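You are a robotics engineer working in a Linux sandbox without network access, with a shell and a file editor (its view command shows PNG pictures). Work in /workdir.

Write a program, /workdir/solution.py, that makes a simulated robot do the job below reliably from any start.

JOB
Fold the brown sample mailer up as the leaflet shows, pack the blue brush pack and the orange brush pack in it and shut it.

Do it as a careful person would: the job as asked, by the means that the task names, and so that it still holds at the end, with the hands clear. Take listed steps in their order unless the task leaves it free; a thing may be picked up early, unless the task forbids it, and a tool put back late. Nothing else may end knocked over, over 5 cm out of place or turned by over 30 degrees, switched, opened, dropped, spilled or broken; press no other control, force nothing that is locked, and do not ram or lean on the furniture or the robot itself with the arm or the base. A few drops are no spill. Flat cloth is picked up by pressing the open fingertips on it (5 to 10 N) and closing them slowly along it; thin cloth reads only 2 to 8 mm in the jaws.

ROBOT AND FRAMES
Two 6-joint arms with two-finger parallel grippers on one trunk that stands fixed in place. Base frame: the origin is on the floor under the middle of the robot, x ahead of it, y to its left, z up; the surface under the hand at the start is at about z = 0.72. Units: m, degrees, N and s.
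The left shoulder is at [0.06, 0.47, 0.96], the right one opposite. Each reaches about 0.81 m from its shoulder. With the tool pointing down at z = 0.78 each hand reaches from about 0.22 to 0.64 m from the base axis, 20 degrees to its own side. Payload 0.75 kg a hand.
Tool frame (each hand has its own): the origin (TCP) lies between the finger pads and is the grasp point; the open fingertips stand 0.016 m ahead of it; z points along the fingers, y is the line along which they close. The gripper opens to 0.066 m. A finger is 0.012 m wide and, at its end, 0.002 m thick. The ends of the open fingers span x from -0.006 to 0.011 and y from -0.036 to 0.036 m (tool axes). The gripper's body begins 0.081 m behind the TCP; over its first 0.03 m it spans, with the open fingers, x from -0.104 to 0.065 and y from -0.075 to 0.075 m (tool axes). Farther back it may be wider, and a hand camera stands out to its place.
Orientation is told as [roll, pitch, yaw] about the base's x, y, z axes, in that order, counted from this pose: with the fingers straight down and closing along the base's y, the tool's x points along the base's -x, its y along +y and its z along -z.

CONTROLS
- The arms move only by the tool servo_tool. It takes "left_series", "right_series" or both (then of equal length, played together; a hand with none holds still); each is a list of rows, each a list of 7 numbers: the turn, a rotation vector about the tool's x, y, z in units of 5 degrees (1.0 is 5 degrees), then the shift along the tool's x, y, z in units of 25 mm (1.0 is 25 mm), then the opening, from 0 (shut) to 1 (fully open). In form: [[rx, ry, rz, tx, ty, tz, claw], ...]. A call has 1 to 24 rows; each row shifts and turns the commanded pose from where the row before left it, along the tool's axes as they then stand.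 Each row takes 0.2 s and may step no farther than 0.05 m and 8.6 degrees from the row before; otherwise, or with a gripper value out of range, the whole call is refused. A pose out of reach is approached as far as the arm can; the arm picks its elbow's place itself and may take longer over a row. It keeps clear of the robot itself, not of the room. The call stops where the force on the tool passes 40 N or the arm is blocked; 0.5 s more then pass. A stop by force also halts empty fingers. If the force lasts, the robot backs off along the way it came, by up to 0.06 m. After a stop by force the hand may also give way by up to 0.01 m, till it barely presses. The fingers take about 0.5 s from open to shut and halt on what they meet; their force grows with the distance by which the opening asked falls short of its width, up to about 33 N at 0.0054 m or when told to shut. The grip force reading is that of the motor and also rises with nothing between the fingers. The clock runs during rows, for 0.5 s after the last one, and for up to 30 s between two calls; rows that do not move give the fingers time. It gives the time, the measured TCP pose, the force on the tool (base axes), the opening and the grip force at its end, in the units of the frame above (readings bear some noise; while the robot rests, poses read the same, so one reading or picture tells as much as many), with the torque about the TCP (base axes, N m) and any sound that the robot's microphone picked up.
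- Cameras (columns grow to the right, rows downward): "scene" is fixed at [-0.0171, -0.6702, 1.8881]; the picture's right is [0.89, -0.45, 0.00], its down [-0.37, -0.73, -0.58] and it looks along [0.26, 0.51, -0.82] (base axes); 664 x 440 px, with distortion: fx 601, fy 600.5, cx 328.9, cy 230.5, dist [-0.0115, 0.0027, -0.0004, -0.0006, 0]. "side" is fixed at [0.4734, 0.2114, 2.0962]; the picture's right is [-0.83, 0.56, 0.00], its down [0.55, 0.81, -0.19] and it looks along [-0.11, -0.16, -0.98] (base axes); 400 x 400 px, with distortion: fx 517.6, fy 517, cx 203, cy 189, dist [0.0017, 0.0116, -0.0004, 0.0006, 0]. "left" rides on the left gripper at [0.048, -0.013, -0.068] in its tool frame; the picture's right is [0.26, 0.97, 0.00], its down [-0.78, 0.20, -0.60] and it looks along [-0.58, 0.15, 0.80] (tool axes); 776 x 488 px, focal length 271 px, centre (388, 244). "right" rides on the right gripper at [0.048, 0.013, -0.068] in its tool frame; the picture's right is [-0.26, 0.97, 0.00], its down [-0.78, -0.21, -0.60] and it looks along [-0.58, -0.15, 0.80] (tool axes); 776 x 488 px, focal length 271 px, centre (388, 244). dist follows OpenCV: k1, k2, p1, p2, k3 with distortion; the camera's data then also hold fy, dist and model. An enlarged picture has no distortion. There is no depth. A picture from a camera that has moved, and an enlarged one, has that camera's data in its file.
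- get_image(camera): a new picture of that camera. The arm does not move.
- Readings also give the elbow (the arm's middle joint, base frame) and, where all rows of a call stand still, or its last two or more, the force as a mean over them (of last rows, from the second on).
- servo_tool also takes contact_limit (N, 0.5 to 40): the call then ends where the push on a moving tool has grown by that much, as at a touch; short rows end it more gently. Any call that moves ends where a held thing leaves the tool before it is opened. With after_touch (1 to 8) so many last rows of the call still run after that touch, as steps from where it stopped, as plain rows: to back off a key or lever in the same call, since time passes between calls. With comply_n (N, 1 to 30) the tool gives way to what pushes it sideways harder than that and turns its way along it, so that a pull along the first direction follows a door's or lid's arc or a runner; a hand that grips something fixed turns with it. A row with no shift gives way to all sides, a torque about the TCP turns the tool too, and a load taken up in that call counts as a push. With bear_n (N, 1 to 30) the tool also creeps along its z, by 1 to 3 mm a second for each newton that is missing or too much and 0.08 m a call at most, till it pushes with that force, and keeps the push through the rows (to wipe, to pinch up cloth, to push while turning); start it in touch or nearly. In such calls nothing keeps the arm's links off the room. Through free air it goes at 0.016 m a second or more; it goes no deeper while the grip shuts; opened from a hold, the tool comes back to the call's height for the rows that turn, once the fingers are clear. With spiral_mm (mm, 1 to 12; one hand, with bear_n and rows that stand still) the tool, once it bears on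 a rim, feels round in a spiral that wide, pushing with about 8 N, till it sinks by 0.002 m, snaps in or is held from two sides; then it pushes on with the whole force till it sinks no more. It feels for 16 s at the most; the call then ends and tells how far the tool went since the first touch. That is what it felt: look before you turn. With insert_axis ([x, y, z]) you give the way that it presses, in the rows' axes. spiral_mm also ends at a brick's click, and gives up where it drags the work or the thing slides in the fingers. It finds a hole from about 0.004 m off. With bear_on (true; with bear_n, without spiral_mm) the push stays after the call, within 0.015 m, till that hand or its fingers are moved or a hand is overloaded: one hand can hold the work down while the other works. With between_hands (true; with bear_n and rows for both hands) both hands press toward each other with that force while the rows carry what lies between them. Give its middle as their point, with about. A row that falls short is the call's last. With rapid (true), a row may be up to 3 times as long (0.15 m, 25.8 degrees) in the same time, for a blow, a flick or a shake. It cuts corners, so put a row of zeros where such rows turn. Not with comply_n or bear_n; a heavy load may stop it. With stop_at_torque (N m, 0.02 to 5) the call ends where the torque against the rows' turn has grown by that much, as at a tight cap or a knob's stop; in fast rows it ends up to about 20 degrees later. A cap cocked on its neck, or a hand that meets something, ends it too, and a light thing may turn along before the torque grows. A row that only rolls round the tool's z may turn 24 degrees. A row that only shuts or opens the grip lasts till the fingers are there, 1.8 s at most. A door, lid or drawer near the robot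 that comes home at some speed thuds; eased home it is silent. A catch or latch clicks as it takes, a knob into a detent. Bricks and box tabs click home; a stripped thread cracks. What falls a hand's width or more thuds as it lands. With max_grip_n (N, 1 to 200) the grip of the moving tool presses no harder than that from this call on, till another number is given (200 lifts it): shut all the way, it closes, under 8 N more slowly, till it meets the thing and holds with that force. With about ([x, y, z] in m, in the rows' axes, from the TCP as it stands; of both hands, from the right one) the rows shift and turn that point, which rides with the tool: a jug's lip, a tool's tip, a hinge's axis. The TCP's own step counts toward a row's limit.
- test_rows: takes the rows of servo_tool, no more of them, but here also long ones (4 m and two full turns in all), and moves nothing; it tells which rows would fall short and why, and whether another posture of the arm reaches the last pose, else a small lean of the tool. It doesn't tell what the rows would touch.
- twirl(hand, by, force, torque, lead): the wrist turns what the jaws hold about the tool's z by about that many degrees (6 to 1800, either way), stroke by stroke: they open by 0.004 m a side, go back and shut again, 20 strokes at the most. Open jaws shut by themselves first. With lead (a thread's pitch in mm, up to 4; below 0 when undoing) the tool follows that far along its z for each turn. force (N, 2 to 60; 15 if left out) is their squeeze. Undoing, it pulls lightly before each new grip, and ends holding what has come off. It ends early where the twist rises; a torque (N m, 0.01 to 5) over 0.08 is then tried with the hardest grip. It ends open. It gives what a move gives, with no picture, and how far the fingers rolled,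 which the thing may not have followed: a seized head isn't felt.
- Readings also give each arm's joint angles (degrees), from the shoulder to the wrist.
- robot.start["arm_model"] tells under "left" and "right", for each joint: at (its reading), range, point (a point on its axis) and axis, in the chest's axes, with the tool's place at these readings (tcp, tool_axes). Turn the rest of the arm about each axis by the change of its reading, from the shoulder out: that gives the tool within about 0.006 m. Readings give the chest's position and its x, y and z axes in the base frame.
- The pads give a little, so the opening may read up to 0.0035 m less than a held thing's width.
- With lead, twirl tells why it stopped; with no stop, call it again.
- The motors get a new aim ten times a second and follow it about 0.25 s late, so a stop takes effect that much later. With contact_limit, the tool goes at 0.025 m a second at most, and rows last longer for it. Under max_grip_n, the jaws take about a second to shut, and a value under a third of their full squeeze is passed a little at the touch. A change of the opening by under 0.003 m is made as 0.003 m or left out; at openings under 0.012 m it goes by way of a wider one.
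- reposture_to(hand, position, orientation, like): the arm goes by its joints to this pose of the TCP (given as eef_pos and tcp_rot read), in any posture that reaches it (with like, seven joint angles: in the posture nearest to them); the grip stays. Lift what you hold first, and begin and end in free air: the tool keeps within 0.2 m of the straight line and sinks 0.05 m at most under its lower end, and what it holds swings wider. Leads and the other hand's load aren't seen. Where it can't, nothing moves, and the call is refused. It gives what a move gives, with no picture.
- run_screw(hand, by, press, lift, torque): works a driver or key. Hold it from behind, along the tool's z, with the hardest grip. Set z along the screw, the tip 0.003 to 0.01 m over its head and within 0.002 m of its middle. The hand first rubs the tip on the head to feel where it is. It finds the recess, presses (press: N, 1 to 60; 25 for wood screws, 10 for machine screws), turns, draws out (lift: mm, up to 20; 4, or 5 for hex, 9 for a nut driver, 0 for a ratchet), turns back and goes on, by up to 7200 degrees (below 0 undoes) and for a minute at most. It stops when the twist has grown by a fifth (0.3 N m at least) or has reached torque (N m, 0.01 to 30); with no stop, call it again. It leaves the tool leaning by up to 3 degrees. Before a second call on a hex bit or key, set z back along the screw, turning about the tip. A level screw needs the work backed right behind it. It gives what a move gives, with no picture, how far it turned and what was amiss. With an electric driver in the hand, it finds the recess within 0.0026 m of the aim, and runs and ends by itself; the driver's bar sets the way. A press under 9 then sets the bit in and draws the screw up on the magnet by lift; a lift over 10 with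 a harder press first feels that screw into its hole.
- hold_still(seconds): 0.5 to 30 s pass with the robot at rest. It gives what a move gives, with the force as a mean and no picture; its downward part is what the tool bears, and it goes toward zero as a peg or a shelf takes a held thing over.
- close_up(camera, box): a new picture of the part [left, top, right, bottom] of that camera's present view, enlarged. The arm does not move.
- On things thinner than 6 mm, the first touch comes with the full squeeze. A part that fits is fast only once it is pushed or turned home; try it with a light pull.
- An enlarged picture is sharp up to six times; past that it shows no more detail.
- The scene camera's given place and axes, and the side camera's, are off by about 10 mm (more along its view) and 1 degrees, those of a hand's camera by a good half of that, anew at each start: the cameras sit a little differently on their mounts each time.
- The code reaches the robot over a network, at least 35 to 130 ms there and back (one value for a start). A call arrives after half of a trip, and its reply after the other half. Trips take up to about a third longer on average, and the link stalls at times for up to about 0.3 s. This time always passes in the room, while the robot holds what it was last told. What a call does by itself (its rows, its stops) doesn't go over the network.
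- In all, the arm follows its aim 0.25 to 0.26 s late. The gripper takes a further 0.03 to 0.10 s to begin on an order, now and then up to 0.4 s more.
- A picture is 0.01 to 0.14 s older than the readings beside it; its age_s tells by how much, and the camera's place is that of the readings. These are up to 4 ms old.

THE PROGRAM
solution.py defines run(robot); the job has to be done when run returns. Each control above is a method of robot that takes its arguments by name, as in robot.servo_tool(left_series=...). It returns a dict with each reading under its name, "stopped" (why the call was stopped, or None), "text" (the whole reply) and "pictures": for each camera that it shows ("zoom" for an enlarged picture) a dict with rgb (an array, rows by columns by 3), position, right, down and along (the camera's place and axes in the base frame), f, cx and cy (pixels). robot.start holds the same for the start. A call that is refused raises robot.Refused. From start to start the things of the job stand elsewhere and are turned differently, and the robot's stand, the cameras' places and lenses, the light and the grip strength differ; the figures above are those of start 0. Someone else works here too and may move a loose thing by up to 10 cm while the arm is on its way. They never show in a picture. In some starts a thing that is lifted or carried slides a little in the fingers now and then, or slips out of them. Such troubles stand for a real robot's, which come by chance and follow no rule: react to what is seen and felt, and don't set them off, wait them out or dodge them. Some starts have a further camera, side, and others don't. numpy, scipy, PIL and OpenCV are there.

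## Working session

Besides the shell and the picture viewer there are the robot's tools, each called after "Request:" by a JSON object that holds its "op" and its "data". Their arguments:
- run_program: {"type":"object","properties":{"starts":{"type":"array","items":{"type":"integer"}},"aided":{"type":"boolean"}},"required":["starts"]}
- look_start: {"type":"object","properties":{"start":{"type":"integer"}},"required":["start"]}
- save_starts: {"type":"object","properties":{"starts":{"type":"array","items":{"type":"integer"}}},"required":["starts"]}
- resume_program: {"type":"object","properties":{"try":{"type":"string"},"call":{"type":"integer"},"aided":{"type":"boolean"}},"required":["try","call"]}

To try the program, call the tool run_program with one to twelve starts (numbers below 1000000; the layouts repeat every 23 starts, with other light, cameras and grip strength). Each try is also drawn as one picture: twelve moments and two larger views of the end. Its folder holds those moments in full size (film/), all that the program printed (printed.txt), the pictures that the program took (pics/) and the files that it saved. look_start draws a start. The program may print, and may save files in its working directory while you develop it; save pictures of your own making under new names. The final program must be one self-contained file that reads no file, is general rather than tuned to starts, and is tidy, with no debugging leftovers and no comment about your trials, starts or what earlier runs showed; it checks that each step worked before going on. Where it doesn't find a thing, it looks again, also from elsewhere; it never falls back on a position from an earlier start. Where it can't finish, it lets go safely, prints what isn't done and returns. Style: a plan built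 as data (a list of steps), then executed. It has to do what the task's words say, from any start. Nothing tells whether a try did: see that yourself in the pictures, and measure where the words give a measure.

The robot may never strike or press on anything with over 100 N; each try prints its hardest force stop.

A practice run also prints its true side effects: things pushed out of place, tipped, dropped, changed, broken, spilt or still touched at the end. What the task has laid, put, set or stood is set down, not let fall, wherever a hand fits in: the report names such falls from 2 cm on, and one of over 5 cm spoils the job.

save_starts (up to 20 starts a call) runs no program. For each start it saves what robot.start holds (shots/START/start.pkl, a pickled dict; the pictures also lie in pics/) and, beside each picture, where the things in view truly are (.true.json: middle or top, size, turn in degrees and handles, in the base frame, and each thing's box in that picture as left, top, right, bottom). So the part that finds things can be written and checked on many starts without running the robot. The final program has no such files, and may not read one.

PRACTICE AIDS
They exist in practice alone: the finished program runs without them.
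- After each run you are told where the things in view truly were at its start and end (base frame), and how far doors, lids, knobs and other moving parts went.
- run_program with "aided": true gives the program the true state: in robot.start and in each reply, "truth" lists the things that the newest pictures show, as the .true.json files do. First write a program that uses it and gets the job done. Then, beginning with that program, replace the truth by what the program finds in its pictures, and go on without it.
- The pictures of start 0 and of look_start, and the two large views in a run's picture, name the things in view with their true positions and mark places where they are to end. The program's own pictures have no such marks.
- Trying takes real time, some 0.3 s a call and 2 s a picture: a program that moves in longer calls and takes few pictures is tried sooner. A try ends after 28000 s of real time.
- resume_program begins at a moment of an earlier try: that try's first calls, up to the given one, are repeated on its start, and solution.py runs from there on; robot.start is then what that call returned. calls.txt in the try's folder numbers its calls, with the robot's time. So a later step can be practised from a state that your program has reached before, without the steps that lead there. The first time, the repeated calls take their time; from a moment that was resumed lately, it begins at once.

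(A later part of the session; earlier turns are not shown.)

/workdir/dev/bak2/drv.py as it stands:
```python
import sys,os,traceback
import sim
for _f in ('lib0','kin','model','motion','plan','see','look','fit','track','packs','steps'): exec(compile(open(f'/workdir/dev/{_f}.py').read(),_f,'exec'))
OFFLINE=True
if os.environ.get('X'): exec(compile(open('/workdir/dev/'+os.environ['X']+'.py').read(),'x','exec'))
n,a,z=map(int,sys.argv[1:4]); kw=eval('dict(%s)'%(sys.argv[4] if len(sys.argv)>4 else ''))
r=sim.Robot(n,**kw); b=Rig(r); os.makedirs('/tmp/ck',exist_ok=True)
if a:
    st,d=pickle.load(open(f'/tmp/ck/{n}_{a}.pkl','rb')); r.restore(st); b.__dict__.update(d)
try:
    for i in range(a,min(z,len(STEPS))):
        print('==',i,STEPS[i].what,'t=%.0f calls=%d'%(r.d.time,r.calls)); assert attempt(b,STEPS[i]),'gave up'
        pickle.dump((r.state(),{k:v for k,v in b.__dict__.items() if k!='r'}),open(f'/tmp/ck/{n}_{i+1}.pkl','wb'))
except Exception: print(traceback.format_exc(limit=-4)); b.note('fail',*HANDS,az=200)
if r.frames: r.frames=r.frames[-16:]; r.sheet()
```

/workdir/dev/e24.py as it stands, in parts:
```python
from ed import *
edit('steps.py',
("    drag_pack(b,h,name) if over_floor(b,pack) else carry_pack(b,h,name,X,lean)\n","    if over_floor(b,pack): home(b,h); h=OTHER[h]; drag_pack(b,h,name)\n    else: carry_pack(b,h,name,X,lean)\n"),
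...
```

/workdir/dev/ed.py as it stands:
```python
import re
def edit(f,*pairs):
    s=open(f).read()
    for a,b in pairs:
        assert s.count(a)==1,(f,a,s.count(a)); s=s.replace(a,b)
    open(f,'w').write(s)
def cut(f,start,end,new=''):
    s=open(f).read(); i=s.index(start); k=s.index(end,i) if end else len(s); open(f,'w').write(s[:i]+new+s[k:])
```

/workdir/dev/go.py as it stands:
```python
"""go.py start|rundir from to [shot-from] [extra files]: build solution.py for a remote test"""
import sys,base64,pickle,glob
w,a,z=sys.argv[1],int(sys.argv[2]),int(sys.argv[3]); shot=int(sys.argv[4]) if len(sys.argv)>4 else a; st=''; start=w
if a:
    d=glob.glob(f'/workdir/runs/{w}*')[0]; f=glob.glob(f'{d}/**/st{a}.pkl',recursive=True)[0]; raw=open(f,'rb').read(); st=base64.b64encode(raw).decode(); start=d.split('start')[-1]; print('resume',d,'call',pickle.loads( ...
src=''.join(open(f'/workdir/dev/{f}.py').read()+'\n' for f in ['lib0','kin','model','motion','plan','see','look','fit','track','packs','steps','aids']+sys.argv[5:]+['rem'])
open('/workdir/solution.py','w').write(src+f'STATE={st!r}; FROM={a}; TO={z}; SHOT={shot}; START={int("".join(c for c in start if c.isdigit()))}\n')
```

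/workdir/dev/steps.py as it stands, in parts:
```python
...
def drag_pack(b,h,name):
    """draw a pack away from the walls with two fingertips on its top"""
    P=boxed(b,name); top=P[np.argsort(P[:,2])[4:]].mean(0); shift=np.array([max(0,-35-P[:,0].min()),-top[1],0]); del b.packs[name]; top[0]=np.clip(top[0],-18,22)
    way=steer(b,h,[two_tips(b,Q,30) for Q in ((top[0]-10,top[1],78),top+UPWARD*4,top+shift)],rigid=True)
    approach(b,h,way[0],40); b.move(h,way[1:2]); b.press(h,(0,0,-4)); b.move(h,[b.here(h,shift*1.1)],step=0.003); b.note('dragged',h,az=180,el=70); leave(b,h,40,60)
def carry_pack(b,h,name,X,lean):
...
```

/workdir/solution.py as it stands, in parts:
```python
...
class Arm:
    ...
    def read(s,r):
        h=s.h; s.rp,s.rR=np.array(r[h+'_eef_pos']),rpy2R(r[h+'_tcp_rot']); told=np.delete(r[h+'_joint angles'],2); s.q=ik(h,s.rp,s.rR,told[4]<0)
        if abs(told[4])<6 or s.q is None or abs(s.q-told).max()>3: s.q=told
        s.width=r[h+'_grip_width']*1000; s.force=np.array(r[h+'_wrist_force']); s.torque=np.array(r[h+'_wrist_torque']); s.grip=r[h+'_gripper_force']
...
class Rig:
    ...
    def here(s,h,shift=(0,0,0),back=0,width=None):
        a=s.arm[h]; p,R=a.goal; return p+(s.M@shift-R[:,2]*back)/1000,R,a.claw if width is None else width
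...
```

```bash
cd /workdir/dev; python3 - <<'EOF'
from ed import *
edit('steps.py',("b.here(h,shift*1.1)","b.here(h,shift*(1+5/max(np.linalg.norm(shift),5)))"))
EOF
python3 go.py 0 0 30; python3 -c "
import ast;ast.parse(open('/workdir/solution.py').read())"; (P=1; export P; nohup nice -n 19 bash -c 'for n in $(seq 0 22); do OMP_NUM_THREADS=1 P= python3 drv.py $n 0 30 "mu_f=0.9,mu_c=0.7,mu_t=0.8" > /tmp/out/$n.txt 2>&1; done' >/dev/null 2>&1 &)
```

```text
(no output)
```

Request:
{"op": "run_program", "data": {"starts": [47,49,51,53,55,56,59,60,61,63], "aided": true}}

```text
start 47: the program ran to its end; ended at 1007 s after 427 calls; force stops 1, the hardest at 40 N; side effects: blue brush pack was let fall 3 cm into its place; picture: runs/057_start47/film.png
truly, at the start (base frame, m): brown sample mailer middle [0.41, 0.248, 0.721], turned -103.0 degrees; blue brush pack middle [0.495, -0.065, 0.733], turned 14.0 degrees; brown sample mailer inside top [0.414, 0.247, 0.723], turned -103.0 degrees; orange brush pack middle [0.515, -0.143, 0.733], turned 14.0 degrees; brown sample mailer front wall middle [0.33, 0.266, 0.721], turned to 0.0 degrees (shut 90.0, open 0.0); brown sample mailer left front ear middle [0.355, 0.376, 0.721], turned to -0.0 degrees (shut 90.0, open 0.0); brown sample mailer right front ear middle [0.306, 0.156, 0.721], turned to -0.0 degrees (shut 90.0, open 0.0); brown sample mailer left outer wall middle [0.437, 0.37, 0.721], turned to -0.0 degrees (shut 90.0, open 0.0); brown sample mailer back wall middle [0.491, 0.23, 0.721], turned to -0.0 degrees (shut 90.0, open 0.0); brown sample mailer right outer wall middle [0.383, 0.126, 0.721], turned to -0.0 degrees (shut 90.0, open 0.0); brown sample mailer left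 wall top middle [0.445, 0.404, 0.721], turned to -0.0 degrees (shut 90.0, open 0.0); brown sample mailer right wall top middle [0.375, 0.092, 0.721], turned to -0.0 degrees (shut 90.0, open 0.0); brown sample mailer left back ear middle [0.514, 0.34, 0.721], turned to 0.0 degrees (shut 90.0, open 0.0); brown sample mailer right back ear middle [0.465, 0.121, 0.721], turned to 0.0 degrees (shut 90.0, open 0.0); brown sample mailer left inner wall middle [0.452, 0.437, 0.721], turned to -0.0 degrees (shut 90.0, open 0.0); brown sample mailer right inner wall middle [0.368, 0.059, 0.721], turned to -0.0 degrees (shut 90.0, open 0.0)
truly, at the end (base frame, m): brown sample mailer middle [0.347, 0.148, 0.721], turned -88.0 degrees; blue brush pack middle [0.359, 0.149, 0.732], turned 90.0 degrees; brown sample mailer inside top [0.351, 0.148, 0.723], turned -88.0 degrees; orange brush pack middle [0.521, -0.143, 0.733], turned 12.0 degrees; brown sample mailer tuck flap middle [0.41, 0.151, 0.912], turned to 0.0 degrees (shut 90.0, open 0.0); brown sample mailer lid middle [0.403, 0.15, 0.834], turned to -4.2 degrees (shut 90.0, open 0.0); brown sample mailer front wall middle [0.295, 0.146, 0.753], turned to 89.0 degrees (shut 90.0, open 0.0); brown sample mailer right lid wing middle [0.384, 0.064, 0.836], turned to 82.1 degrees (shut 90.0, open 0.0); brown sample mailer right wall top middle [0.35, 0.058, 0.785], turned to 85.5 degrees (shut 90.0, open 0.0); brown sample mailer left wall top middle [0.344, 0.238, 0.785], turned to 88.2 degrees (shut 90.0, open 0.0); brown sample mailer right front ear middle [0.321, 0.057, 0.752], turned to 89.4 degrees (shut 90.0, open 0.0); brown sample mailer left front ear middle [0.314, 0.237, 0.752], turned to 89.4 degrees (shut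 90.0, open 0.0); brown sample mailer right inner wall middle [0.35, 0.062, 0.754], turned to 93.9 degrees (shut 90.0, open 0.0); brown sample mailer left lid wing middle [0.4, 0.255, 0.834], turned to -0.8 degrees (shut 90.0, open 0.0); brown sample mailer right outer wall middle [0.351, 0.055, 0.753], turned to 89.6 degrees (shut 90.0, open 0.0); brown sample mailer left inner wall middle [0.344, 0.235, 0.754], turned to 91.1 degrees (shut 90.0, open 0.0)
truly, parts that move: brown sample mailer front wall turns from 90 (shut) to 0 (open) degrees: 0 at the start, 0 to 127.7 on the way, 89 at the end; brown sample mailer left front ear turns from 90 (shut) to 0 (open) degrees: -0 at the start, -0.3 to 155.3 on the way, 89.4 at the end; brown sample mailer right front ear turns from 90 (shut) to 0 (open) degrees: -0 at the start, -0.7 to 156 on the way, 89.4 at the end; brown sample mailer left outer wall turns from 90 (shut) to 0 (open) degrees: -0 at the start, -0.5 to 90.4 on the way, 89.6 at the end; brown sample mailer back wall turns from 90 (shut) to 0 (open) degrees: -0 at the start, -0.1 to 147.2 on the way, 89.3 at the end; brown sample mailer right outer wall turns from 90 (shut) to 0 (open) degrees: -0 at the start, -3.5 to 90.4 on the way, 89.6 at the end; brown sample mailer left wall top turns from 90 (shut) to 0 (open) degrees: -0 at the start, -0.1 to 98.6 on the way, 88.2 at the end; brown sample mailer right wall top turns from 90 (shut) to 0 (open) degrees: -0 at the start, -7.9 to 98.3 on the way, 85.5 at the end

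start 49: the program ran to its end; ended at 1327 s after 587 calls; force stops 1, the hardest at 40 N; side effects: mailer front is still touched; picture: runs/057_start49/film.png
truly, at the start (base frame, m): brown sample mailer middle [0.324, 0.267, 0.721], turned -90.0 degrees; blue brush pack middle [0.422, -0.158, 0.733], turned -120.0 degrees; brown sample mailer inside top [0.328, 0.267, 0.723], turned -90.0 degrees; orange brush pack middle [0.352, -0.118, 0.733], turned -120.0 degrees; brown sample mailer right inner wall middle [0.326, 0.073, 0.721], turned to -0.0 degrees (shut 90.0, open 0.0); brown sample mailer right wall top middle [0.326, 0.107, 0.721], turned to -0.0 degrees (shut 90.0, open 0.0); brown sample mailer right outer wall middle [0.325, 0.142, 0.721], turned to -0.0 degrees (shut 90.0, open 0.0); black sample tray middle [0.387, -0.138, 0.724], turned 150.0 degrees; brown sample mailer right front ear middle [0.244, 0.154, 0.721], turned to -0.0 degrees (shut 90.0, open 0.0); brown sample mailer right back ear middle [0.407, 0.155, 0.721], turned to 0.0 degrees (shut 90.0, open 0.0); brown sample mailer left back ear middle [0.405, 0.38, 0.721], turned to 0.0 degrees (shut 90.0, open 0.0); brown sample mailer left outer wall middle [0.324, 0.392, 0.721], turned to -0.0 degrees (shut 90.0, open 0.0); brown sample mailer left wall top middle [0.323, 0.427, 0.721], turned to -0.0 degrees (shut 90.0, open 0.0); brown sample mailer back wall middle [0.408, 0.267, 0.721], turned to -0.0 degrees (shut 90.0, open 0.0); brown sample mailer right lid wing middle [0.489, 0.163, 0.721], turned to 0.0 degrees (shut 90.0, open 0.0); brown sample mailer left inner wall middle [0.323, 0.46, 0.721], turned to -0.0 degrees (shut 90.0, open 0.0)
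truly, at the end (base frame, m): brown sample mailer middle [0.376, 0.205, 0.722], turned -112.0 degrees; blue brush pack middle [0.422, -0.158, 0.733], turned -120.0 degrees; brown sample mailer inside top [0.38, 0.204, 0.724], turned -112.0 degrees; orange brush pack middle [0.352, -0.118, 0.733], turned -120.0 degrees; brown sample mailer right front ear middle [0.314, 0.135, 0.753], turned to 93.1 degrees (shut 90.0, open 0.0); brown sample mailer front wall middle [0.327, 0.225, 0.753], turned to 86.8 degrees (shut 90.0, open 0.0); brown sample mailer left wall top middle [0.41, 0.288, 0.787], turned to 72.8 degrees (shut 90.0, open 0.0); brown sample mailer left lid wing middle [0.477, 0.277, 0.835], turned to -0.4 degrees (shut 90.0, open 0.0); brown sample mailer right back ear middle [0.372, 0.107, 0.754], turned to 83.0 degrees (shut 90.0, open 0.0); brown sample mailer right outer wall middle [0.329, 0.09, 0.722], turned to 0.9 degrees (shut 90.0, open 0.0); brown sample mailer left inner wall middle [0.408, 0.285, 0.757], turned to 106.3 degrees (shut 90.0, open 0.0); brown sample mailer left front ear middle [0.381, 0.3, 0.754], turned to 89.5 degrees (shut 90.0, open 0.0); brown sample mailer left outer wall middle [0.411, 0.292, 0.755], turned to 89.8 degrees (shut 90.0, open 0.0); brown sample mailer right wall top middle [0.316, 0.057, 0.722], turned to 0.6 degrees (shut 90.0, open 0.0); brown sample mailer back wall middle [0.428, 0.184, 0.754], turned to 81.6 degrees (shut 90.0, open 0.0); brown sample mailer left back ear middle [0.441, 0.276, 0.756], turned to 89.4 degrees (shut 90.0, open 0.0)
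truly, parts that move: brown sample mailer right inner wall turns from 90 (shut) to 0 (open) degrees: -0 at the start, -0.1 to 0.8 on the way, -0 at the end; brown sample mailer right wall top turns from 90 (shut) to 0 (open) degrees: -0 at the start, -0.4 to 1.8 on the way, 0.6 at the end; brown sample mailer right outer wall turns from 90 (shut) to 0 (open) degrees: -0 at the start, -1.8 to 1.5 on the way, 0.9 at the end; brown sample mailer right front ear turns from 90 (shut) to 0 (open) degrees: -0 at the start, -0 to 161.3 on the way, 93.1 at the end; brown sample mailer right back ear turns from 90 (shut) to 0 (open) degrees: 0 at the start, -8.5 to 144.5 on the way, 83 at the end; brown sample mailer left back ear turns from 90 (shut) to 0 (open) degrees: 0 at the start, -9.7 to 153.4 on the way, 89.4 at the end; brown sample mailer left outer wall turns from 90 (shut) to 0 (open) degrees: -0 at the start, -1.2 to 90.8 on the way, 89.8 at the end; brown sample mailer left wall top turns from 90 (shut) to 0 (open) degrees: -0 at the start, -0 to 85.7 on the way, 72.8 at the end
solution.py:1250: RuntimeWarning: invalid value encountered in arccos
  print('   steer %.0f'%cost,*['(%.0f,%.0f,%.0f)'%(np.degrees(np.arccos(-R[2,2])),np.degrees(np.arctan2(-R[1,2],-R[0,2])),np.degrees(np.arctan2(-R[1,0],-R[0,0]))) for R in [b.M.T@w[1] for w in way[::3]]])

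start 51: the program ran to its end; ended at 506 s after 224 calls; force stops 0; side effects: none; picture: runs/057_start51/film.png
truly, at the start (base frame, m): brown sample mailer middle [0.321, 0.133, 0.721], turned -107.0 degrees; blue brush pack middle [0.418, -0.19, 0.733], turned 144.0 degrees; brown sample mailer inside top [0.325, 0.131, 0.723], turned -107.0 degrees; orange brush pack middle [0.465, -0.126, 0.733], turned 144.0 degrees; black sample tray middle [0.442, -0.158, 0.724], turned 54.0 degrees; brown sample mailer right lid wing middle [0.448, -0.016, 0.721], turned to 0.0 degrees (shut 90.0, open 0.0); brown sample mailer right back ear middle [0.366, 0.001, 0.721], turned to 0.0 degrees (shut 90.0, open 0.0); brown sample mailer right inner wall middle [0.265, -0.053, 0.721], turned to -0.0 degrees (shut 90.0, open 0.0); brown sample mailer right wall top middle [0.275, -0.02, 0.721], turned to -0.0 degrees (shut 90.0, open 0.0); brown sample mailer right outer wall middle [0.285, 0.013, 0.721], turned to -0.0 degrees (shut 90.0, open 0.0); brown sample mailer front wall middle [0.242, 0.157, 0.721], turned to 0.0 degrees (shut 90.0, open 0.0); brown sample mailer back wall middle [0.401, 0.108, 0.721], turned to -0.0 degrees (shut 90.0, open 0.0); brown sample mailer lid middle [0.478, 0.085, 0.721], turned to -0.0 degrees (shut 90.0, open 0.0); brown sample mailer left outer wall middle [0.357, 0.252, 0.721], turned to -0.0 degrees (shut 90.0, open 0.0); brown sample mailer tuck flap middle [0.553, 0.062, 0.721], turned to -0.0 degrees (shut 90.0, open 0.0); brown sample mailer left front ear middle [0.276, 0.264, 0.721], turned to -0.0 degrees (shut 90.0, open 0.0)
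truly, at the end (base frame, m): brown sample mailer middle [0.328, 0.172, 0.721], turned -89.0 degrees; blue brush pack middle [0.418, -0.19, 0.733], turned 144.0 degrees; brown sample mailer inside top [0.332, 0.172, 0.723], turned -89.0 degrees; orange brush pack middle [0.465, -0.126, 0.733], turned 144.0 degrees; brown sample mailer tuck flap middle [0.408, 0.174, 0.91], turned to -0.0 degrees (shut 90.0, open 0.0); brown sample mailer left lid wing middle [0.394, 0.279, 0.833], turned to 0.5 degrees (shut 90.0, open 0.0); brown sample mailer lid middle [0.397, 0.174, 0.833], turned to 0.8 degrees (shut 90.0, open 0.0); brown sample mailer right lid wing middle [0.399, 0.069, 0.833], turned to 0.7 degrees (shut 90.0, open 0.0); brown sample mailer left back ear middle [0.382, 0.286, 0.751], turned to -1.3 degrees (shut 90.0, open 0.0)
truly, parts that move: brown sample mailer right lid wing turns from 90 (shut) to 0 (open) degrees: 0 at the start, 0 to 0.8 on the way, 0.7 at the end; brown sample mailer right back ear turns from 90 (shut) to 0 (open) degrees: 0 at the start, -9.7 to 0.6 on the way, -0.9 at the end; brown sample mailer right inner wall turns from 90 (shut) to 0 (open) degrees: -0 at the start, -0 to 0.7 on the way, 0.2 at the end; brown sample mailer right wall top turns from 90 (shut) to 0 (open) degrees: -0 at the start, -0.4 to 0.6 on the way, -0.2 at the end; brown sample mailer right outer wall turns from 90 (shut) to 0 (open) degrees: -0 at the start, -1.8 to 0.7 on the way, 0 at the end; brown sample mailer front wall turns from 90 (shut) to 0 (open) degrees: 0 at the start, 0 to 125 on the way, 71.4 at the end; brown sample mailer back wall turns from 90 (shut) to 0 (open) degrees: -0 at the start, -0 to 140.9 on the way, 81.1 at the end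; brown sample mailer lid turns from 90 (shut) to 0 (open) degrees: -0 at the start, -0.5 to 0.9 on the way, 0.8 at the end
solution.py:1250: RuntimeWarning: invalid value encountered in arccos
  print('   steer %.0f'%cost,*['(%.0f,%.0f,%.0f)'%(np.degrees(np.arccos(-R[2,2])),np.degrees(np.arctan2(-R[1,2],-R[0,2])),np.degrees(np.arctan2(-R[1,0],-R[0,0]))) for R in [b.M.T@w[1] for w in way[::3]]])

start 53: the program ran to its end; ended at 913 s after 414 calls; force stops 1, the hardest at 40 N; side effects: blue brush pack was let fall 3 cm into its place; picture: runs/057_start53/film.png
truly, at the start (base frame, m): brown sample mailer middle [0.344, 0.21, 0.721], turned -101.0 degrees; blue brush pack middle [0.402, -0.204, 0.733], turned 62.0 degrees; brown sample mailer inside top [0.348, 0.209, 0.723], turned -101.0 degrees; orange brush pack middle [0.472, -0.242, 0.733], turned 62.0 degrees; brown sample mailer left back ear middle [0.445, 0.305, 0.721], turned to 0.0 degrees (shut 90.0, open 0.0); brown sample mailer left lid wing middle [0.525, 0.282, 0.721], turned to 0.0 degrees (shut 90.0, open 0.0); brown sample mailer left wall top middle [0.374, 0.367, 0.721], turned to -0.0 degrees (shut 90.0, open 0.0); brown sample mailer left outer wall middle [0.367, 0.333, 0.721], turned to -0.0 degrees (shut 90.0, open 0.0); brown sample mailer left inner wall middle [0.38, 0.4, 0.721], turned to -0.0 degrees (shut 90.0, open 0.0); brown sample mailer right inner wall middle [0.308, 0.019, 0.721], turned to -0.0 degrees (shut 90.0, open 0.0); brown sample mailer back wall middle [0.426, 0.194, 0.721], turned to -0.0 degrees (shut 90.0, open 0.0); brown sample mailer lid middle [0.506, 0.179, 0.721], turned to -0.0 degrees (shut 90.0, open 0.0); brown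 sample mailer right wall top middle [0.314, 0.053, 0.721], turned to -0.0 degrees (shut 90.0, open 0.0); black sample tray middle [0.437, -0.223, 0.724], turned -28.0 degrees; brown sample mailer tuck flap middle [0.582, 0.165, 0.721], turned to -0.0 degrees (shut 90.0, open 0.0); brown sample mailer right outer wall middle [0.321, 0.087, 0.721], turned to -0.0 degrees (shut 90.0, open 0.0)
truly, at the end (base frame, m): brown sample mailer middle [0.345, 0.149, 0.721], turned -85.0 degrees; blue brush pack middle [0.357, 0.15, 0.732], turned 93.0 degrees; brown sample mailer inside top [0.349, 0.149, 0.723], turned -85.0 degrees; orange brush pack middle [0.472, -0.242, 0.733], turned 62.0 degrees; brown sample mailer tuck flap middle [0.397, 0.153, 0.912], turned to 0.7 degrees (shut 90.0, open 0.0); brown sample mailer lid middle [0.397, 0.153, 0.834], turned to 0.6 degrees (shut 90.0, open 0.0); brown sample mailer right lid wing middle [0.406, 0.048, 0.834], turned to 0.2 degrees (shut 90.0, open 0.0); brown sample mailer right wall top middle [0.353, 0.059, 0.785], turned to 85.0 degrees (shut 90.0, open 0.0); brown sample mailer right inner wall middle [0.352, 0.063, 0.754], turned to 94.3 degrees (shut 90.0, open 0.0); brown sample mailer right front ear middle [0.323, 0.057, 0.752], turned to 89.4 degrees (shut 90.0, open 0.0); brown sample mailer right outer wall middle [0.353, 0.056, 0.753], turned to 89.6 degrees (shut 90.0, open 0.0); brown sample mailer front wall middle [0.294, 0.145, 0.753], turned to 89.0 degrees (shut 90.0, open 0.0); brown sample mailer right back ear middle [0.382, 0.061, 0.752], turned to 89.4 degrees (shut 90.0, open 0.0); brown sample mailer back wall middle [0.397, 0.153, 0.753], turned to 89.4 degrees (shut 90.0, open 0.0);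 brown sample mailer left wall top middle [0.338, 0.239, 0.785], turned to 81.4 degrees (shut 90.0, open 0.0); brown sample mailer left lid wing middle [0.389, 0.258, 0.834], turned to -0.2 degrees (shut 90.0, open 0.0)
truly, parts that move: brown sample mailer left back ear turns from 90 (shut) to 0 (open) degrees: 0 at the start, -20.1 to 154.3 on the way, 89.4 at the end; brown sample mailer left lid wing turns from 90 (shut) to 0 (open) degrees: 0 at the start, -0.2 to 0.4 on the way, -0.2 at the end; brown sample mailer left wall top turns from 90 (shut) to 0 (open) degrees: -0 at the start, -0.1 to 95.8 on the way, 81.4 at the end; brown sample mailer left outer wall turns from 90 (shut) to 0 (open) degrees: -0 at the start, -0.6 to 90.5 on the way, 89.6 at the end; brown sample mailer left inner wall turns from 90 (shut) to 0 (open) degrees: -0 at the start, -0.1 to 108.9 on the way, 97.8 at the end; brown sample mailer right inner wall turns from 90 (shut) to 0 (open) degrees: -0 at the start, -0.1 to 110.8 on the way, 94.3 at the end; brown sample mailer back wall turns from 90 (shut) to 0 (open) degrees: -0 at the start, -0 to 144.6 on the way, 89.4 at the end; brown sample mailer lid turns from 90 (shut) to 0 (open) degrees: -0 at the start, -0.3 to 5 on the way, 0.6 at the end

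start 55: the program ran to its end; ended at 965 s after 439 calls; force stops 3, the hardest at 40 N; side effects: none; picture: runs/057_start55/film.png
truly, at the start (base frame, m): brown sample mailer middle [0.397, 0.228, 0.721], turned -94.0 degrees; blue brush pack middle [0.537, -0.146, 0.733], turned -131.0 degrees; brown sample mailer inside top [0.401, 0.228, 0.723], turned -94.0 degrees; orange brush pack middle [0.477, -0.094, 0.733], turned -131.0 degrees; brown sample mailer right inner wall middle [0.384, 0.035, 0.721], turned to -0.0 degrees (shut 90.0, open 0.0); black sample tray middle [0.507, -0.12, 0.724], turned 139.0 degrees; brown sample mailer right wall top middle [0.386, 0.068, 0.721], turned to -0.0 degrees (shut 90.0, open 0.0); brown sample mailer front wall middle [0.314, 0.233, 0.721], turned to 0.0 degrees (shut 90.0, open 0.0); brown sample mailer right outer wall middle [0.389, 0.103, 0.721], turned to -0.0 degrees (shut 90.0, open 0.0); brown sample mailer right front ear middle [0.308, 0.121, 0.721], turned to -0.0 degrees (shut 90.0, open 0.0); brown sample mailer back wall middle [0.48, 0.222, 0.721], turned to -0.0 degrees (shut 90.0, open 0.0); brown sample mailer left front ear middle [0.323, 0.346, 0.721], turned to -0.0 degrees (shut 90.0, open 0.0); brown sample mailer left outer wall middle [0.405, 0.353, 0.721], turned to -0.0 degrees (shut 90.0, open 0.0); brown sample mailer right back ear middle [0.471, 0.11, 0.721], turned to 0.0 degrees (shut 90.0, open 0.0); brown sample mailer left back ear middle [0.485, 0.335, 0.721], turned to 0.0 degrees (shut 90.0, open 0.0); brown sample mailer left wall top middle [0.407, 0.387, 0.721], turned to -0.0 degrees (shut 90.0, open 0.0)
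truly, at the end (base frame, m): brown sample mailer middle [0.349, 0.148, 0.721], turned -89.0 degrees; blue brush pack middle [0.36, 0.15, 0.732], turned -92.0 degrees; brown sample mailer inside top [0.353, 0.148, 0.723], turned -89.0 degrees; orange brush pack middle [0.477, -0.094, 0.733], turned -131.0 degrees; brown sample mailer tuck flap middle [0.401, 0.149, 0.912], turned to 0.0 degrees (shut 90.0, open 0.0); brown sample mailer lid middle [0.401, 0.149, 0.834], turned to 0.4 degrees (shut 90.0, open 0.0); brown sample mailer right lid wing middle [0.403, 0.044, 0.834], turned to 0.3 degrees (shut 90.0, open 0.0); brown sample mailer right wall top middle [0.351, 0.058, 0.785], turned to 80.2 degrees (shut 90.0, open 0.0); brown sample mailer right inner wall middle [0.351, 0.061, 0.755], turned to 99.0 degrees (shut 90.0, open 0.0); brown sample mailer right front ear middle [0.321, 0.057, 0.752], turned to 89.5 degrees (shut 90.0, open 0.0); brown sample mailer right outer wall middle [0.351, 0.054, 0.753], turned to 89.6 degrees (shut 90.0, open 0.0); brown sample mailer front wall middle [0.297, 0.147, 0.753], turned to 89.1 degrees (shut 90.0, open 0.0); brown sample mailer right back ear middle [0.38, 0.058, 0.752], turned to 89.5 degrees (shut 90.0, open 0.0); brown sample mailer back wall middle [0.401, 0.149, 0.753], turned to 89.4 degrees (shut 90.0, open 0.0); brown sample mailer left wall top middle [0.347, 0.238, 0.785], turned to 80.0 degrees (shut 90.0, open 0.0); brown sample mailer left lid wing middle [0.399, 0.254, 0.834], turned to 0.1 degrees (shut 90.0, open 0.0)
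truly, parts that move: brown sample mailer right inner wall turns from 90 (shut) to 0 (open) degrees: -0 at the start, -0 to 110.7 on the way, 99 at the end; brown sample mailer right wall top turns from 90 (shut) to 0 (open) degrees: -0 at the start, -0.4 to 99.3 on the way, 80.2 at the end; brown sample mailer front wall turns from 90 (shut) to 0 (open) degrees: 0 at the start, 0 to 124.1 on the way, 89.1 at the end; brown sample mailer right outer wall turns from 90 (shut) to 0 (open) degrees: -0 at the start, -2.1 to 90.4 on the way, 89.6 at the end; brown sample mailer right front ear turns from 90 (shut) to 0 (open) degrees: -0 at the start, -0 to 148.4 on the way, 89.5 at the end; brown sample mailer back wall turns from 90 (shut) to 0 (open) degrees: -0 at the start, -0 to 145.8 on the way, 89.4 at the end; brown sample mailer left front ear turns from 90 (shut) to 0 (open) degrees: -0 at the start, -1.5 to 161 on the way, 89.5 at the end; brown sample mailer left outer wall turns from 90 (shut) to 0 (open) degrees: -0 at the start, -0.8 to 90.5 on the way, 89.6 at the end

start 56: the program ran to its end; ended at 999 s after 441 calls; force stops 1, the hardest at 40 N; side effects: blue brush pack was let fall 2 cm into its place; picture: runs/057_start56/film.png
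truly, at the start (base frame, m): brown sample mailer middle [0.342, 0.155, 0.721], turned -82.0 degrees; blue brush pack middle [0.382, -0.258, 0.733], turned 79.0 degrees; brown sample mailer inside top [0.346, 0.155, 0.723], turned -82.0 degrees; orange brush pack middle [0.46, -0.272, 0.733], turned 79.0 degrees; brown sample mailer back wall middle [0.424, 0.166, 0.721], turned to -0.0 degrees (shut 90.0, open 0.0); brown sample mailer left back ear middle [0.407, 0.277, 0.721], turned to 0.0 degrees (shut 90.0, open 0.0); brown sample mailer left outer wall middle [0.324, 0.278, 0.721], turned to -0.0 degrees (shut 90.0, open 0.0); brown sample mailer front wall middle [0.26, 0.143, 0.721], turned to 0.0 degrees (shut 90.0, open 0.0); brown sample mailer lid middle [0.505, 0.178, 0.721], turned to -0.0 degrees (shut 90.0, open 0.0); brown sample mailer right back ear middle [0.438, 0.055, 0.721], turned to 0.0 degrees (shut 90.0, open 0.0); brown sample mailer right inner wall middle [0.369, -0.037, 0.721], turned to -0.0 degrees (shut 90.0, open 0.0); brown sample mailer right outer wall middle [0.359, 0.031, 0.721], turned to -0.0 degrees (shut 90.0, open 0.0); brown sample mailer left wall top middle [0.319, 0.313, 0.721], turned to -0.0 degrees (shut 90.0, open 0.0); brown sample mailer left front ear middle [0.245, 0.255, 0.721], turned to -0.0 degrees (shut 90.0, open 0.0); brown sample mailer left lid wing middle [0.49, 0.282, 0.721], turned to 0.0 degrees (shut 90.0, open 0.0); brown sample mailer right wall top middle [0.364, -0.004, 0.721], turned to -0.0 degrees (shut 90.0, open 0.0)
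truly, at the end (base frame, m): brown sample mailer middle [0.338, 0.149, 0.721], turned -88.0 degrees; blue brush pack middle [0.349, 0.153, 0.732], turned 92.0 degrees; brown sample mailer inside top [0.342, 0.15, 0.723], turned -88.0 degrees; orange brush pack middle [0.46, -0.272, 0.733], turned 79.0 degrees; brown sample mailer tuck flap middle [0.39, 0.151, 0.912], turned to 0.3 degrees (shut 90.0, open 0.0); brown sample mailer lid middle [0.39, 0.151, 0.834], turned to 0.5 degrees (shut 90.0, open 0.0); brown sample mailer right lid wing middle [0.393, 0.046, 0.834], turned to 0.8 degrees (shut 90.0, open 0.0); brown sample mailer right wall top middle [0.341, 0.059, 0.785], turned to 87.4 degrees (shut 90.0, open 0.0); brown sample mailer right inner wall middle [0.341, 0.063, 0.754], turned to 91.9 degrees (shut 90.0, open 0.0); brown sample mailer right front ear middle [0.311, 0.058, 0.752], turned to 89.4 degrees (shut 90.0, open 0.0); brown sample mailer right outer wall middle [0.341, 0.056, 0.753], turned to 89.6 degrees (shut 90.0, open 0.0); brown sample mailer front wall middle [0.286, 0.148, 0.753], turned to 89.0 degrees (shut 90.0, open 0.0); brown sample mailer right back ear middle [0.37, 0.06, 0.752], turned to 89.4 degrees (shut 90.0, open 0.0); brown sample mailer back wall middle [0.389, 0.151, 0.753], turned to 89.4 degrees (shut 90.0, open 0.0); brown sample mailer left lid wing middle [0.386, 0.256, 0.834], turned to 0.2 degrees (shut 90.0, open 0.0); brown sample mailer left wall top middle [0.335, 0.24, 0.785], turned to 80.6 degrees (shut 90.0, open 0.0)
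truly, parts that move: brown sample mailer back wall turns from 90 (shut) to 0 (open) degrees: -0 at the start, -0.7 to 143.9 on the way, 89.4 at the end; brown sample mailer left back ear turns from 90 (shut) to 0 (open) degrees: 0 at the start, -18.5 to 155.3 on the way, 89.5 at the end; brown sample mailer left outer wall turns from 90 (shut) to 0 (open) degrees: -0 at the start, -1 to 90.6 on the way, 89.6 at the end; brown sample mailer front wall turns from 90 (shut) to 0 (open) degrees: 0 at the start, 0 to 129.1 on the way, 89 at the end; brown sample mailer lid turns from 90 (shut) to 0 (open) degrees: -0 at the start, -0.3 to 4.3 on the way, 0.5 at the end; brown sample mailer right back ear turns from 90 (shut) to 0 (open) degrees: 0 at the start, -17 to 154.3 on the way, 89.4 at the end; brown sample mailer right inner wall turns from 90 (shut) to 0 (open) degrees: -0 at the start, -0.2 to 110.8 on the way, 91.9 at the end; brown sample mailer right outer wall turns from 90 (shut) to 0 (open) degrees: -0 at the start, -2.8 to 90.4 on the way, 89.6 at the end

start 59: the program ran to its end; ended at 881 s after 395 calls; force stops 0; side effects: none; picture: runs/057_start59/film.png
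truly, at the start (base frame, m): brown sample mailer middle [0.382, 0.165, 0.721], turned -64.0 degrees; blue brush pack middle [0.421, -0.214, 0.733], turned 57.0 degrees; brown sample mailer inside top [0.386, 0.167, 0.723], turned -64.0 degrees; orange brush pack middle [0.488, -0.257, 0.733], turned 57.0 degrees; black sample tray middle [0.454, -0.236, 0.724], turned -33.0 degrees; brown sample mailer front wall middle [0.308, 0.128, 0.721], turned to 0.0 degrees (shut 90.0, open 0.0); brown sample mailer right front ear middle [0.358, 0.028, 0.721], turned to -0.0 degrees (shut 90.0, open 0.0); brown sample mailer left front ear middle [0.259, 0.23, 0.721], turned to -0.0 degrees (shut 90.0, open 0.0); brown sample mailer right inner wall middle [0.467, -0.009, 0.721], turned to -0.0 degrees (shut 90.0, open 0.0); brown sample mailer left outer wall middle [0.327, 0.277, 0.721], turned to -0.0 degrees (shut 90.0, open 0.0); brown sample mailer right wall top middle [0.452, 0.021, 0.721], turned to -0.0 degrees (shut 90.0, open 0.0); brown sample mailer left wall top middle [0.312, 0.308, 0.721], turned to -0.0 degrees (shut 90.0, open 0.0); brown sample mailer back wall middle [0.457, 0.201, 0.721], turned to -0.0 degrees (shut 90.0, open 0.0); brown sample mailer right outer wall middle [0.437, 0.052, 0.721], turned to -0.0 degrees (shut 90.0, open 0.0); brown sample mailer left back ear middle [0.406, 0.302, 0.721], turned to 0.0 degrees (shut 90.0, open 0.0); brown sample mailer left inner wall middle [0.297, 0.339, 0.721], turned to -0.0 degrees (shut 90.0, open 0.0)
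truly, at the end (base frame, m): brown sample mailer middle [0.341, 0.154, 0.721], turned -88.0 degrees; blue brush pack middle [0.354, 0.154, 0.732], turned 91.0 degrees; brown sample mailer inside top [0.345, 0.154, 0.723], turned -88.0 degrees; orange brush pack middle [0.488, -0.257, 0.733], turned 57.0 degrees; brown sample mailer tuck flap middle [0.393, 0.156, 0.912], turned to 0.0 degrees (shut 90.0, open 0.0); brown sample mailer right lid wing middle [0.396, 0.051, 0.834], turned to 0.2 degrees (shut 90.0, open 0.0); brown sample mailer lid middle [0.393, 0.156, 0.834], turned to 0.7 degrees (shut 90.0, open 0.0); brown sample mailer right wall top middle [0.344, 0.064, 0.785], turned to 81.1 degrees (shut 90.0, open 0.0); brown sample mailer right inner wall middle [0.344, 0.068, 0.755], turned to 98.2 degrees (shut 90.0, open 0.0); brown sample mailer right front ear middle [0.315, 0.063, 0.752], turned to 89.5 degrees (shut 90.0, open 0.0); brown sample mailer right outer wall middle [0.344, 0.061, 0.753], turned to 89.6 degrees (shut 90.0, open 0.0); brown sample mailer front wall middle [0.289, 0.152, 0.753], turned to 89.1 degrees (shut 90.0, open 0.0); brown sample mailer right back ear middle [0.373, 0.065, 0.752], turned to 89.5 degrees (shut 90.0, open 0.0); brown sample mailer back wall middle [0.393, 0.156, 0.753], turned to 89.4 degrees (shut 90.0, open 0.0); brown sample mailer left lid wing middle [0.389, 0.261, 0.834], turned to 0.9 degrees (shut 90.0, open 0.0); brown sample mailer left wall top middle [0.338, 0.244, 0.785], turned to 81.2 degrees (shut 90.0, open 0.0)
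truly, parts that move: brown sample mailer front wall turns from 90 (shut) to 0 (open) degrees: 0 at the start, 0 to 128.7 on the way, 89.1 at the end; brown sample mailer right front ear turns from 90 (shut) to 0 (open) degrees: -0 at the start, -0 to 152.6 on the way, 89.5 at the end; brown sample mailer left front ear turns from 90 (shut) to 0 (open) degrees: -0 at the start, -1.3 to 149.7 on the way, 89.4 at the end; brown sample mailer right inner wall turns from 90 (shut) to 0 (open) degrees: -0 at the start, -0.2 to 110.2 on the way, 98.2 at the end; brown sample mailer left outer wall turns from 90 (shut) to 0 (open) degrees: -0 at the start, -0.5 to 90.5 on the way, 89.6 at the end; brown sample mailer right wall top turns from 90 (shut) to 0 (open) degrees: -0 at the start, -0.3 to 99.3 on the way, 81.1 at the end; brown sample mailer left wall top turns from 90 (shut) to 0 (open) degrees: -0 at the start, -0.1 to 98.5 on the way, 81.2 at the end; brown sample mailer back wall turns from 90 (shut) to 0 (open) degrees: -0 at the start, -0 to 147.1 on the way, 89.4 at the end

start 60: the program ran to its end; ended at 912 s after 400 calls; force stops 1, the hardest at 40 N; side effects: blue brush pack was let fall 2 cm into its place; picture: runs/057_start60/film.png
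truly, at the start (base frame, m): brown sample mailer middle [0.408, 0.192, 0.721], turned -89.0 degrees; blue brush pack middle [0.574, -0.223, 0.733], turned -167.0 degrees; brown sample mailer inside top [0.412, 0.193, 0.723], turned -89.0 degrees; orange brush pack middle [0.556, -0.145, 0.733], turned -167.0 degrees; brown sample mailer right inner wall middle [0.413, -0.001, 0.721], turned to -0.0 degrees (shut 90.0, open 0.0); brown sample mailer right wall top middle [0.412, 0.033, 0.721], turned to -0.0 degrees (shut 90.0, open 0.0); brown sample mailer right front ear middle [0.329, 0.078, 0.721], turned to -0.0 degrees (shut 90.0, open 0.0); brown sample mailer right outer wall middle [0.411, 0.067, 0.721], turned to -0.0 degrees (shut 90.0, open 0.0); brown sample mailer front wall middle [0.326, 0.19, 0.721], turned to 0.0 degrees (shut 90.0, open 0.0); brown sample mailer left front ear middle [0.324, 0.303, 0.721], turned to -0.0 degrees (shut 90.0, open 0.0); brown sample mailer left outer wall middle [0.405, 0.317, 0.721], turned to -0.0 degrees (shut 90.0, open 0.0); brown sample mailer back wall middle [0.491, 0.194, 0.721], turned to -0.0 degrees (shut 90.0, open 0.0); brown sample mailer left wall top middle [0.404, 0.352, 0.721], turned to -0.0 degrees (shut 90.0, open 0.0); brown sample mailer left back ear middle [0.487, 0.307, 0.721], turned to 0.0 degrees (shut 90.0, open 0.0); brown sample mailer right back ear middle [0.492, 0.082, 0.721], turned to 0.0 degrees (shut 90.0, open 0.0); brown sample mailer left inner wall middle [0.404, 0.386, 0.721], turned to -0.0 degrees (shut 90.0, open 0.0)
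truly, at the end (base frame, m): brown sample mailer middle [0.351, 0.146, 0.721], turned -89.0 degrees; blue brush pack middle [0.365, 0.151, 0.732], turned -92.0 degrees; brown sample mailer inside top [0.355, 0.146, 0.723], turned -89.0 degrees; orange brush pack middle [0.556, -0.145, 0.733], turned -167.0 degrees; brown sample mailer tuck flap middle [0.403, 0.146, 0.912], turned to 0.0 degrees (shut 90.0, open 0.0); brown sample mailer lid middle [0.403, 0.146, 0.834], turned to 0.5 degrees (shut 90.0, open 0.0); brown sample mailer right lid wing middle [0.404, 0.041, 0.834], turned to 0.2 degrees (shut 90.0, open 0.0); brown sample mailer right wall top middle [0.352, 0.056, 0.785], turned to 81.1 degrees (shut 90.0, open 0.0); brown sample mailer right inner wall middle [0.352, 0.059, 0.755], turned to 98.1 degrees (shut 90.0, open 0.0); brown sample mailer right front ear middle [0.323, 0.055, 0.752], turned to 89.4 degrees (shut 90.0, open 0.0); brown sample mailer right outer wall middle [0.352, 0.052, 0.753], turned to 89.6 degrees (shut 90.0, open 0.0); brown sample mailer front wall middle [0.299, 0.145, 0.753], turned to 89.1 degrees (shut 90.0, open 0.0); brown sample mailer right back ear middle [0.381, 0.056, 0.752], turned to 89.5 degrees (shut 90.0, open 0.0); brown sample mailer back wall middle [0.403, 0.146, 0.753], turned to 89.4 degrees (shut 90.0, open 0.0); brown sample mailer left lid wing middle [0.402, 0.251, 0.834], turned to 0.1 degrees (shut 90.0, open 0.0); brown sample mailer left wall top middle [0.35, 0.236, 0.785], turned to 81.5 degrees (shut 90.0, open 0.0)
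truly, parts that move: brown sample mailer right inner wall turns from 90 (shut) to 0 (open) degrees: -0 at the start, -0.1 to 110.7 on the way, 98.1 at the end; brown sample mailer right wall top turns from 90 (shut) to 0 (open) degrees: -0 at the start, -0.4 to 99.2 on the way, 81.1 at the end; brown sample mailer right front ear turns from 90 (shut) to 0 (open) degrees: -0 at the start, -0 to 152.3 on the way, 89.4 at the end; brown sample mailer right outer wall turns from 90 (shut) to 0 (open) degrees: -0 at the start, -2.7 to 90.4 on the way, 89.6 at the end; brown sample mailer front wall turns from 90 (shut) to 0 (open) degrees: 0 at the start, 0 to 126.2 on the way, 89.1 at the end; brown sample mailer left front ear turns from 90 (shut) to 0 (open) degrees: -0 at the start, -1.2 to 154.3 on the way, 89.4 at the end; brown sample mailer left outer wall turns from 90 (shut) to 0 (open) degrees: -0 at the start, -1.3 to 90.4 on the way, 89.6 at the end; brown sample mailer back wall turns from 90 (shut) to 0 (open) degrees: -0 at the start, -0 to 145.7 on the way, 89.4 at the end

start 61: the program ran to its end; ended at 500 s after 226 calls; force stops 0; side effects: none; picture: runs/057_start61/film.png
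truly, at the start (base frame, m): brown sample mailer middle [0.373, 0.281, 0.721], turned -94.0 degrees; blue brush pack middle [0.473, -0.163, 0.733], turned 158.0 degrees; brown sample mailer inside top [0.377, 0.28, 0.723], turned -94.0 degrees; orange brush pack middle [0.503, -0.089, 0.733], turned 158.0 degrees; brown sample mailer left back ear middle [0.462, 0.388, 0.721], turned to 0.0 degrees (shut 90.0, open 0.0); brown sample mailer back wall middle [0.456, 0.276, 0.721], turned to -0.0 degrees (shut 90.0, open 0.0); brown sample mailer left outer wall middle [0.381, 0.406, 0.721], turned to -0.0 degrees (shut 90.0, open 0.0); brown sample mailer left lid wing middle [0.544, 0.375, 0.721], turned to 0.0 degrees (shut 90.0, open 0.0); brown sample mailer left wall top middle [0.383, 0.44, 0.721], turned to -0.0 degrees (shut 90.0, open 0.0); brown sample mailer lid middle [0.537, 0.271, 0.721], turned to -0.0 degrees (shut 90.0, open 0.0); brown sample mailer left inner wall middle [0.385, 0.474, 0.721], turned to -0.0 degrees (shut 90.0, open 0.0); brown sample mailer left front ear middle [0.299, 0.398, 0.721], turned to -0.0 degrees (shut 90.0, open 0.0); brown sample mailer front wall middle [0.291, 0.286, 0.721], turned to 0.0 degrees (shut 90.0, open 0.0); brown sample mailer right back ear middle [0.448, 0.163, 0.721], turned to 0.0 degrees (shut 90.0, open 0.0); brown sample mailer tuck flap middle [0.615, 0.266, 0.721], turned to -0.0 degrees (shut 90.0, open 0.0); brown sample mailer right lid wing middle [0.531, 0.166, 0.721], turned to 0.0 degrees (shut 90.0, open 0.0)
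truly, at the end (base frame, m): brown sample mailer middle [0.297, 0.164, 0.721], turned -80.0 degrees; blue brush pack middle [0.473, -0.163, 0.733], turned 158.0 degrees; brown sample mailer inside top [0.301, 0.164, 0.723], turned -80.0 degrees; orange brush pack middle [0.503, -0.089, 0.733], turned 158.0 degrees; brown sample mailer left lid wing middle [0.345, 0.279, 0.833], turned to 1.3 degrees (shut 90.0, open 0.0); brown sample mailer tuck flap middle [0.374, 0.178, 0.91], turned to -0.0 degrees (shut 90.0, open 0.0); brown sample mailer right lid wing middle [0.382, 0.072, 0.833], turned to 0.3 degrees (shut 90.0, open 0.0); brown sample mailer lid middle [0.364, 0.176, 0.833], turned to 0.7 degrees (shut 90.0, open 0.0); brown sample mailer left back ear middle [0.333, 0.285, 0.751], turned to -1.6 degrees (shut 90.0, open 0.0); brown sample mailer left inner wall middle [0.262, 0.355, 0.722], turned to -0.0 degrees (shut 90.0, open 0.0); blue work t-shirt middle [0.504, 0.753, 0.774], its own corners (two of the hem, then the upper outer ends) [[0.543, 0.832, 0.722], [0.503, 0.788, 0.721], [0.451, 0.837, 0.746], [0.487, 0.83, 0.721]], the middle of its top edge [0.497, 0.737, 0.813], 10% lying open; brown sample mailer left wall top middle [0.268, 0.321, 0.722], turned to 1.0 degrees (shut 90.0, open 0.0); brown sample mailer left outer wall middle [0.275, 0.287, 0.722], turned to 0.0 degrees (shut 90.0, open 0.0); black sample tray middle [0.488, -0.126, 0.724], turned 68.0 degrees
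truly, parts that move: brown sample mailer left back ear turns from 90 (shut) to 0 (open) degrees: 0 at the start, -11.5 to 47.7 on the way, -1.6 at the end; brown sample mailer back wall turns from 90 (shut) to 0 (open) degrees: -0 at the start, -0 to 140.9 on the way, 81.2 at the end; brown sample mailer left outer wall turns from 90 (shut) to 0 (open) degrees: -0 at the start, -1.8 to 1 on the way, 0 at the end; brown sample mailer left lid wing turns from 90 (shut) to 0 (open) degrees: 0 at the start, 0 to 1.5 on the way, 1.3 at the end; brown sample mailer left wall top turns from 90 (shut) to 0 (open) degrees: -0 at the start, -0 to 1.4 on the way, 1 at the end; brown sample mailer lid turns from 90 (shut) to 0 (open) degrees: -0 at the start, -0.2 to 0.8 on the way, 0.7 at the end; brown sample mailer left inner wall turns from 90 (shut) to 0 (open) degrees: -0 at the start, -0 to -0 on the way, -0 at the end; brown sample mailer left front ear turns from 90 (shut) to 0 (open) degrees: -0 at the start, -0 to -0 on the way, 0 at the end

start 63: the program ran to its end; ended at 857 s after 377 calls; force stops 0; side effects: blue brush pack was let fall 2 cm into its place; picture: runs/057_start63/film.png
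truly, at the start (base frame, m): brown sample mailer middle [0.442, 0.205, 0.721], turned -72.0 degrees; blue brush pack middle [0.534, -0.186, 0.733], turned 120.0 degrees; brown sample mailer inside top [0.446, 0.207, 0.723], turned -72.0 degrees; orange brush pack middle [0.603, -0.146, 0.733], turned 120.0 degrees; brown sample mailer front wall middle [0.363, 0.18, 0.721], turned to 0.0 degrees (shut 90.0, open 0.0); brown sample mailer left front ear middle [0.329, 0.287, 0.721], turned to -0.0 degrees (shut 90.0, open 0.0); brown sample mailer right front ear middle [0.399, 0.073, 0.721], turned to -0.0 degrees (shut 90.0, open 0.0); brown sample mailer left outer wall middle [0.403, 0.324, 0.721], turned to -0.0 degrees (shut 90.0, open 0.0); brown sample mailer right outer wall middle [0.481, 0.087, 0.721], turned to -0.0 degrees (shut 90.0, open 0.0); brown sample mailer back wall middle [0.521, 0.231, 0.721], turned to -0.0 degrees (shut 90.0, open 0.0); brown sample mailer left wall top middle [0.392, 0.357, 0.721], turned to -0.0 degrees (shut 90.0, open 0.0); brown sample mailer right wall top middle [0.492, 0.054, 0.721], turned to -0.0 degrees (shut 90.0, open 0.0); brown sample mailer left back ear middle [0.484, 0.338, 0.721], turned to 0.0 degrees (shut 90.0, open 0.0); brown sample mailer right back ear middle [0.554, 0.124, 0.721], turned to 0.0 degrees (shut 90.0, open 0.0); brown sample mailer left inner wall middle [0.381, 0.39, 0.721], turned to -0.0 degrees (shut 90.0, open 0.0); brown sample mailer right inner wall middle [0.502, 0.021, 0.721], turned to -0.0 degrees (shut 90.0, open 0.0)
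truly, at the end (base frame, m): brown sample mailer middle [0.345, 0.147, 0.721], turned -88.0 degrees; blue brush pack middle [0.355, 0.151, 0.732], turned 91.0 degrees; brown sample mailer inside top [0.349, 0.147, 0.723], turned -88.0 degrees; orange brush pack middle [0.603, -0.146, 0.733], turned 120.0 degrees; brown sample mailer tuck flap middle [0.397, 0.148, 0.912], turned to -0.0 degrees (shut 90.0, open 0.0); brown sample mailer lid middle [0.397, 0.148, 0.834], turned to 0.7 degrees (shut 90.0, open 0.0); brown sample mailer right lid wing middle [0.4, 0.043, 0.834], turned to 0.2 degrees (shut 90.0, open 0.0); brown sample mailer right wall top middle [0.347, 0.057, 0.785], turned to 82.4 degrees (shut 90.0, open 0.0); brown sample mailer right inner wall middle [0.347, 0.061, 0.755], turned to 96.8 degrees (shut 90.0, open 0.0); brown sample mailer right front ear middle [0.318, 0.056, 0.752], turned to 89.4 degrees (shut 90.0, open 0.0); brown sample mailer right outer wall middle [0.347, 0.053, 0.753], turned to 89.6 degrees (shut 90.0, open 0.0); brown sample mailer front wall middle [0.293, 0.146, 0.753], turned to 89.0 degrees (shut 90.0, open 0.0); brown sample mailer right back ear middle [0.376, 0.058, 0.752], turned to 89.4 degrees (shut 90.0, open 0.0); brown sample mailer back wall middle [0.397, 0.148, 0.753], turned to 89.4 degrees (shut 90.0, open 0.0); brown sample mailer left wall top middle [0.342, 0.237, 0.785], turned to 82.2 degrees (shut 90.0, open 0.0); brown sample mailer left lid wing middle [0.394, 0.253, 0.834], turned to 0.2 degrees (shut 90.0, open 0.0)
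truly, parts that move: brown sample mailer front wall turns from 90 (shut) to 0 (open) degrees: 0 at the start, 0 to 127.8 on the way, 89 at the end; brown sample mailer left front ear turns from 90 (shut) to 0 (open) degrees: -0 at the start, -0.7 to 154.1 on the way, 89.4 at the end; brown sample mailer right front ear turns from 90 (shut) to 0 (open) degrees: -0 at the start, -0 to 152.3 on the way, 89.4 at the end; brown sample mailer left outer wall turns from 90 (shut) to 0 (open) degrees: -0 at the start, -0.6 to 90.4 on the way, 89.6 at the end; brown sample mailer right outer wall turns from 90 (shut) to 0 (open) degrees: -0 at the start, -1.9 to 90.4 on the way, 89.6 at the end; brown sample mailer back wall turns from 90 (shut) to 0 (open) degrees: -0 at the start, -0 to 147.4 on the way, 89.4 at the end; brown sample mailer left wall top turns from 90 (shut) to 0 (open) degrees: -0 at the start, -0.1 to 98.7 on the way, 82.2 at the end; brown sample mailer right wall top turns from 90 (shut) to 0 (open) degrees: -0 at the start, -0.3 to 99.3 on the way, 82.4 at the end
```

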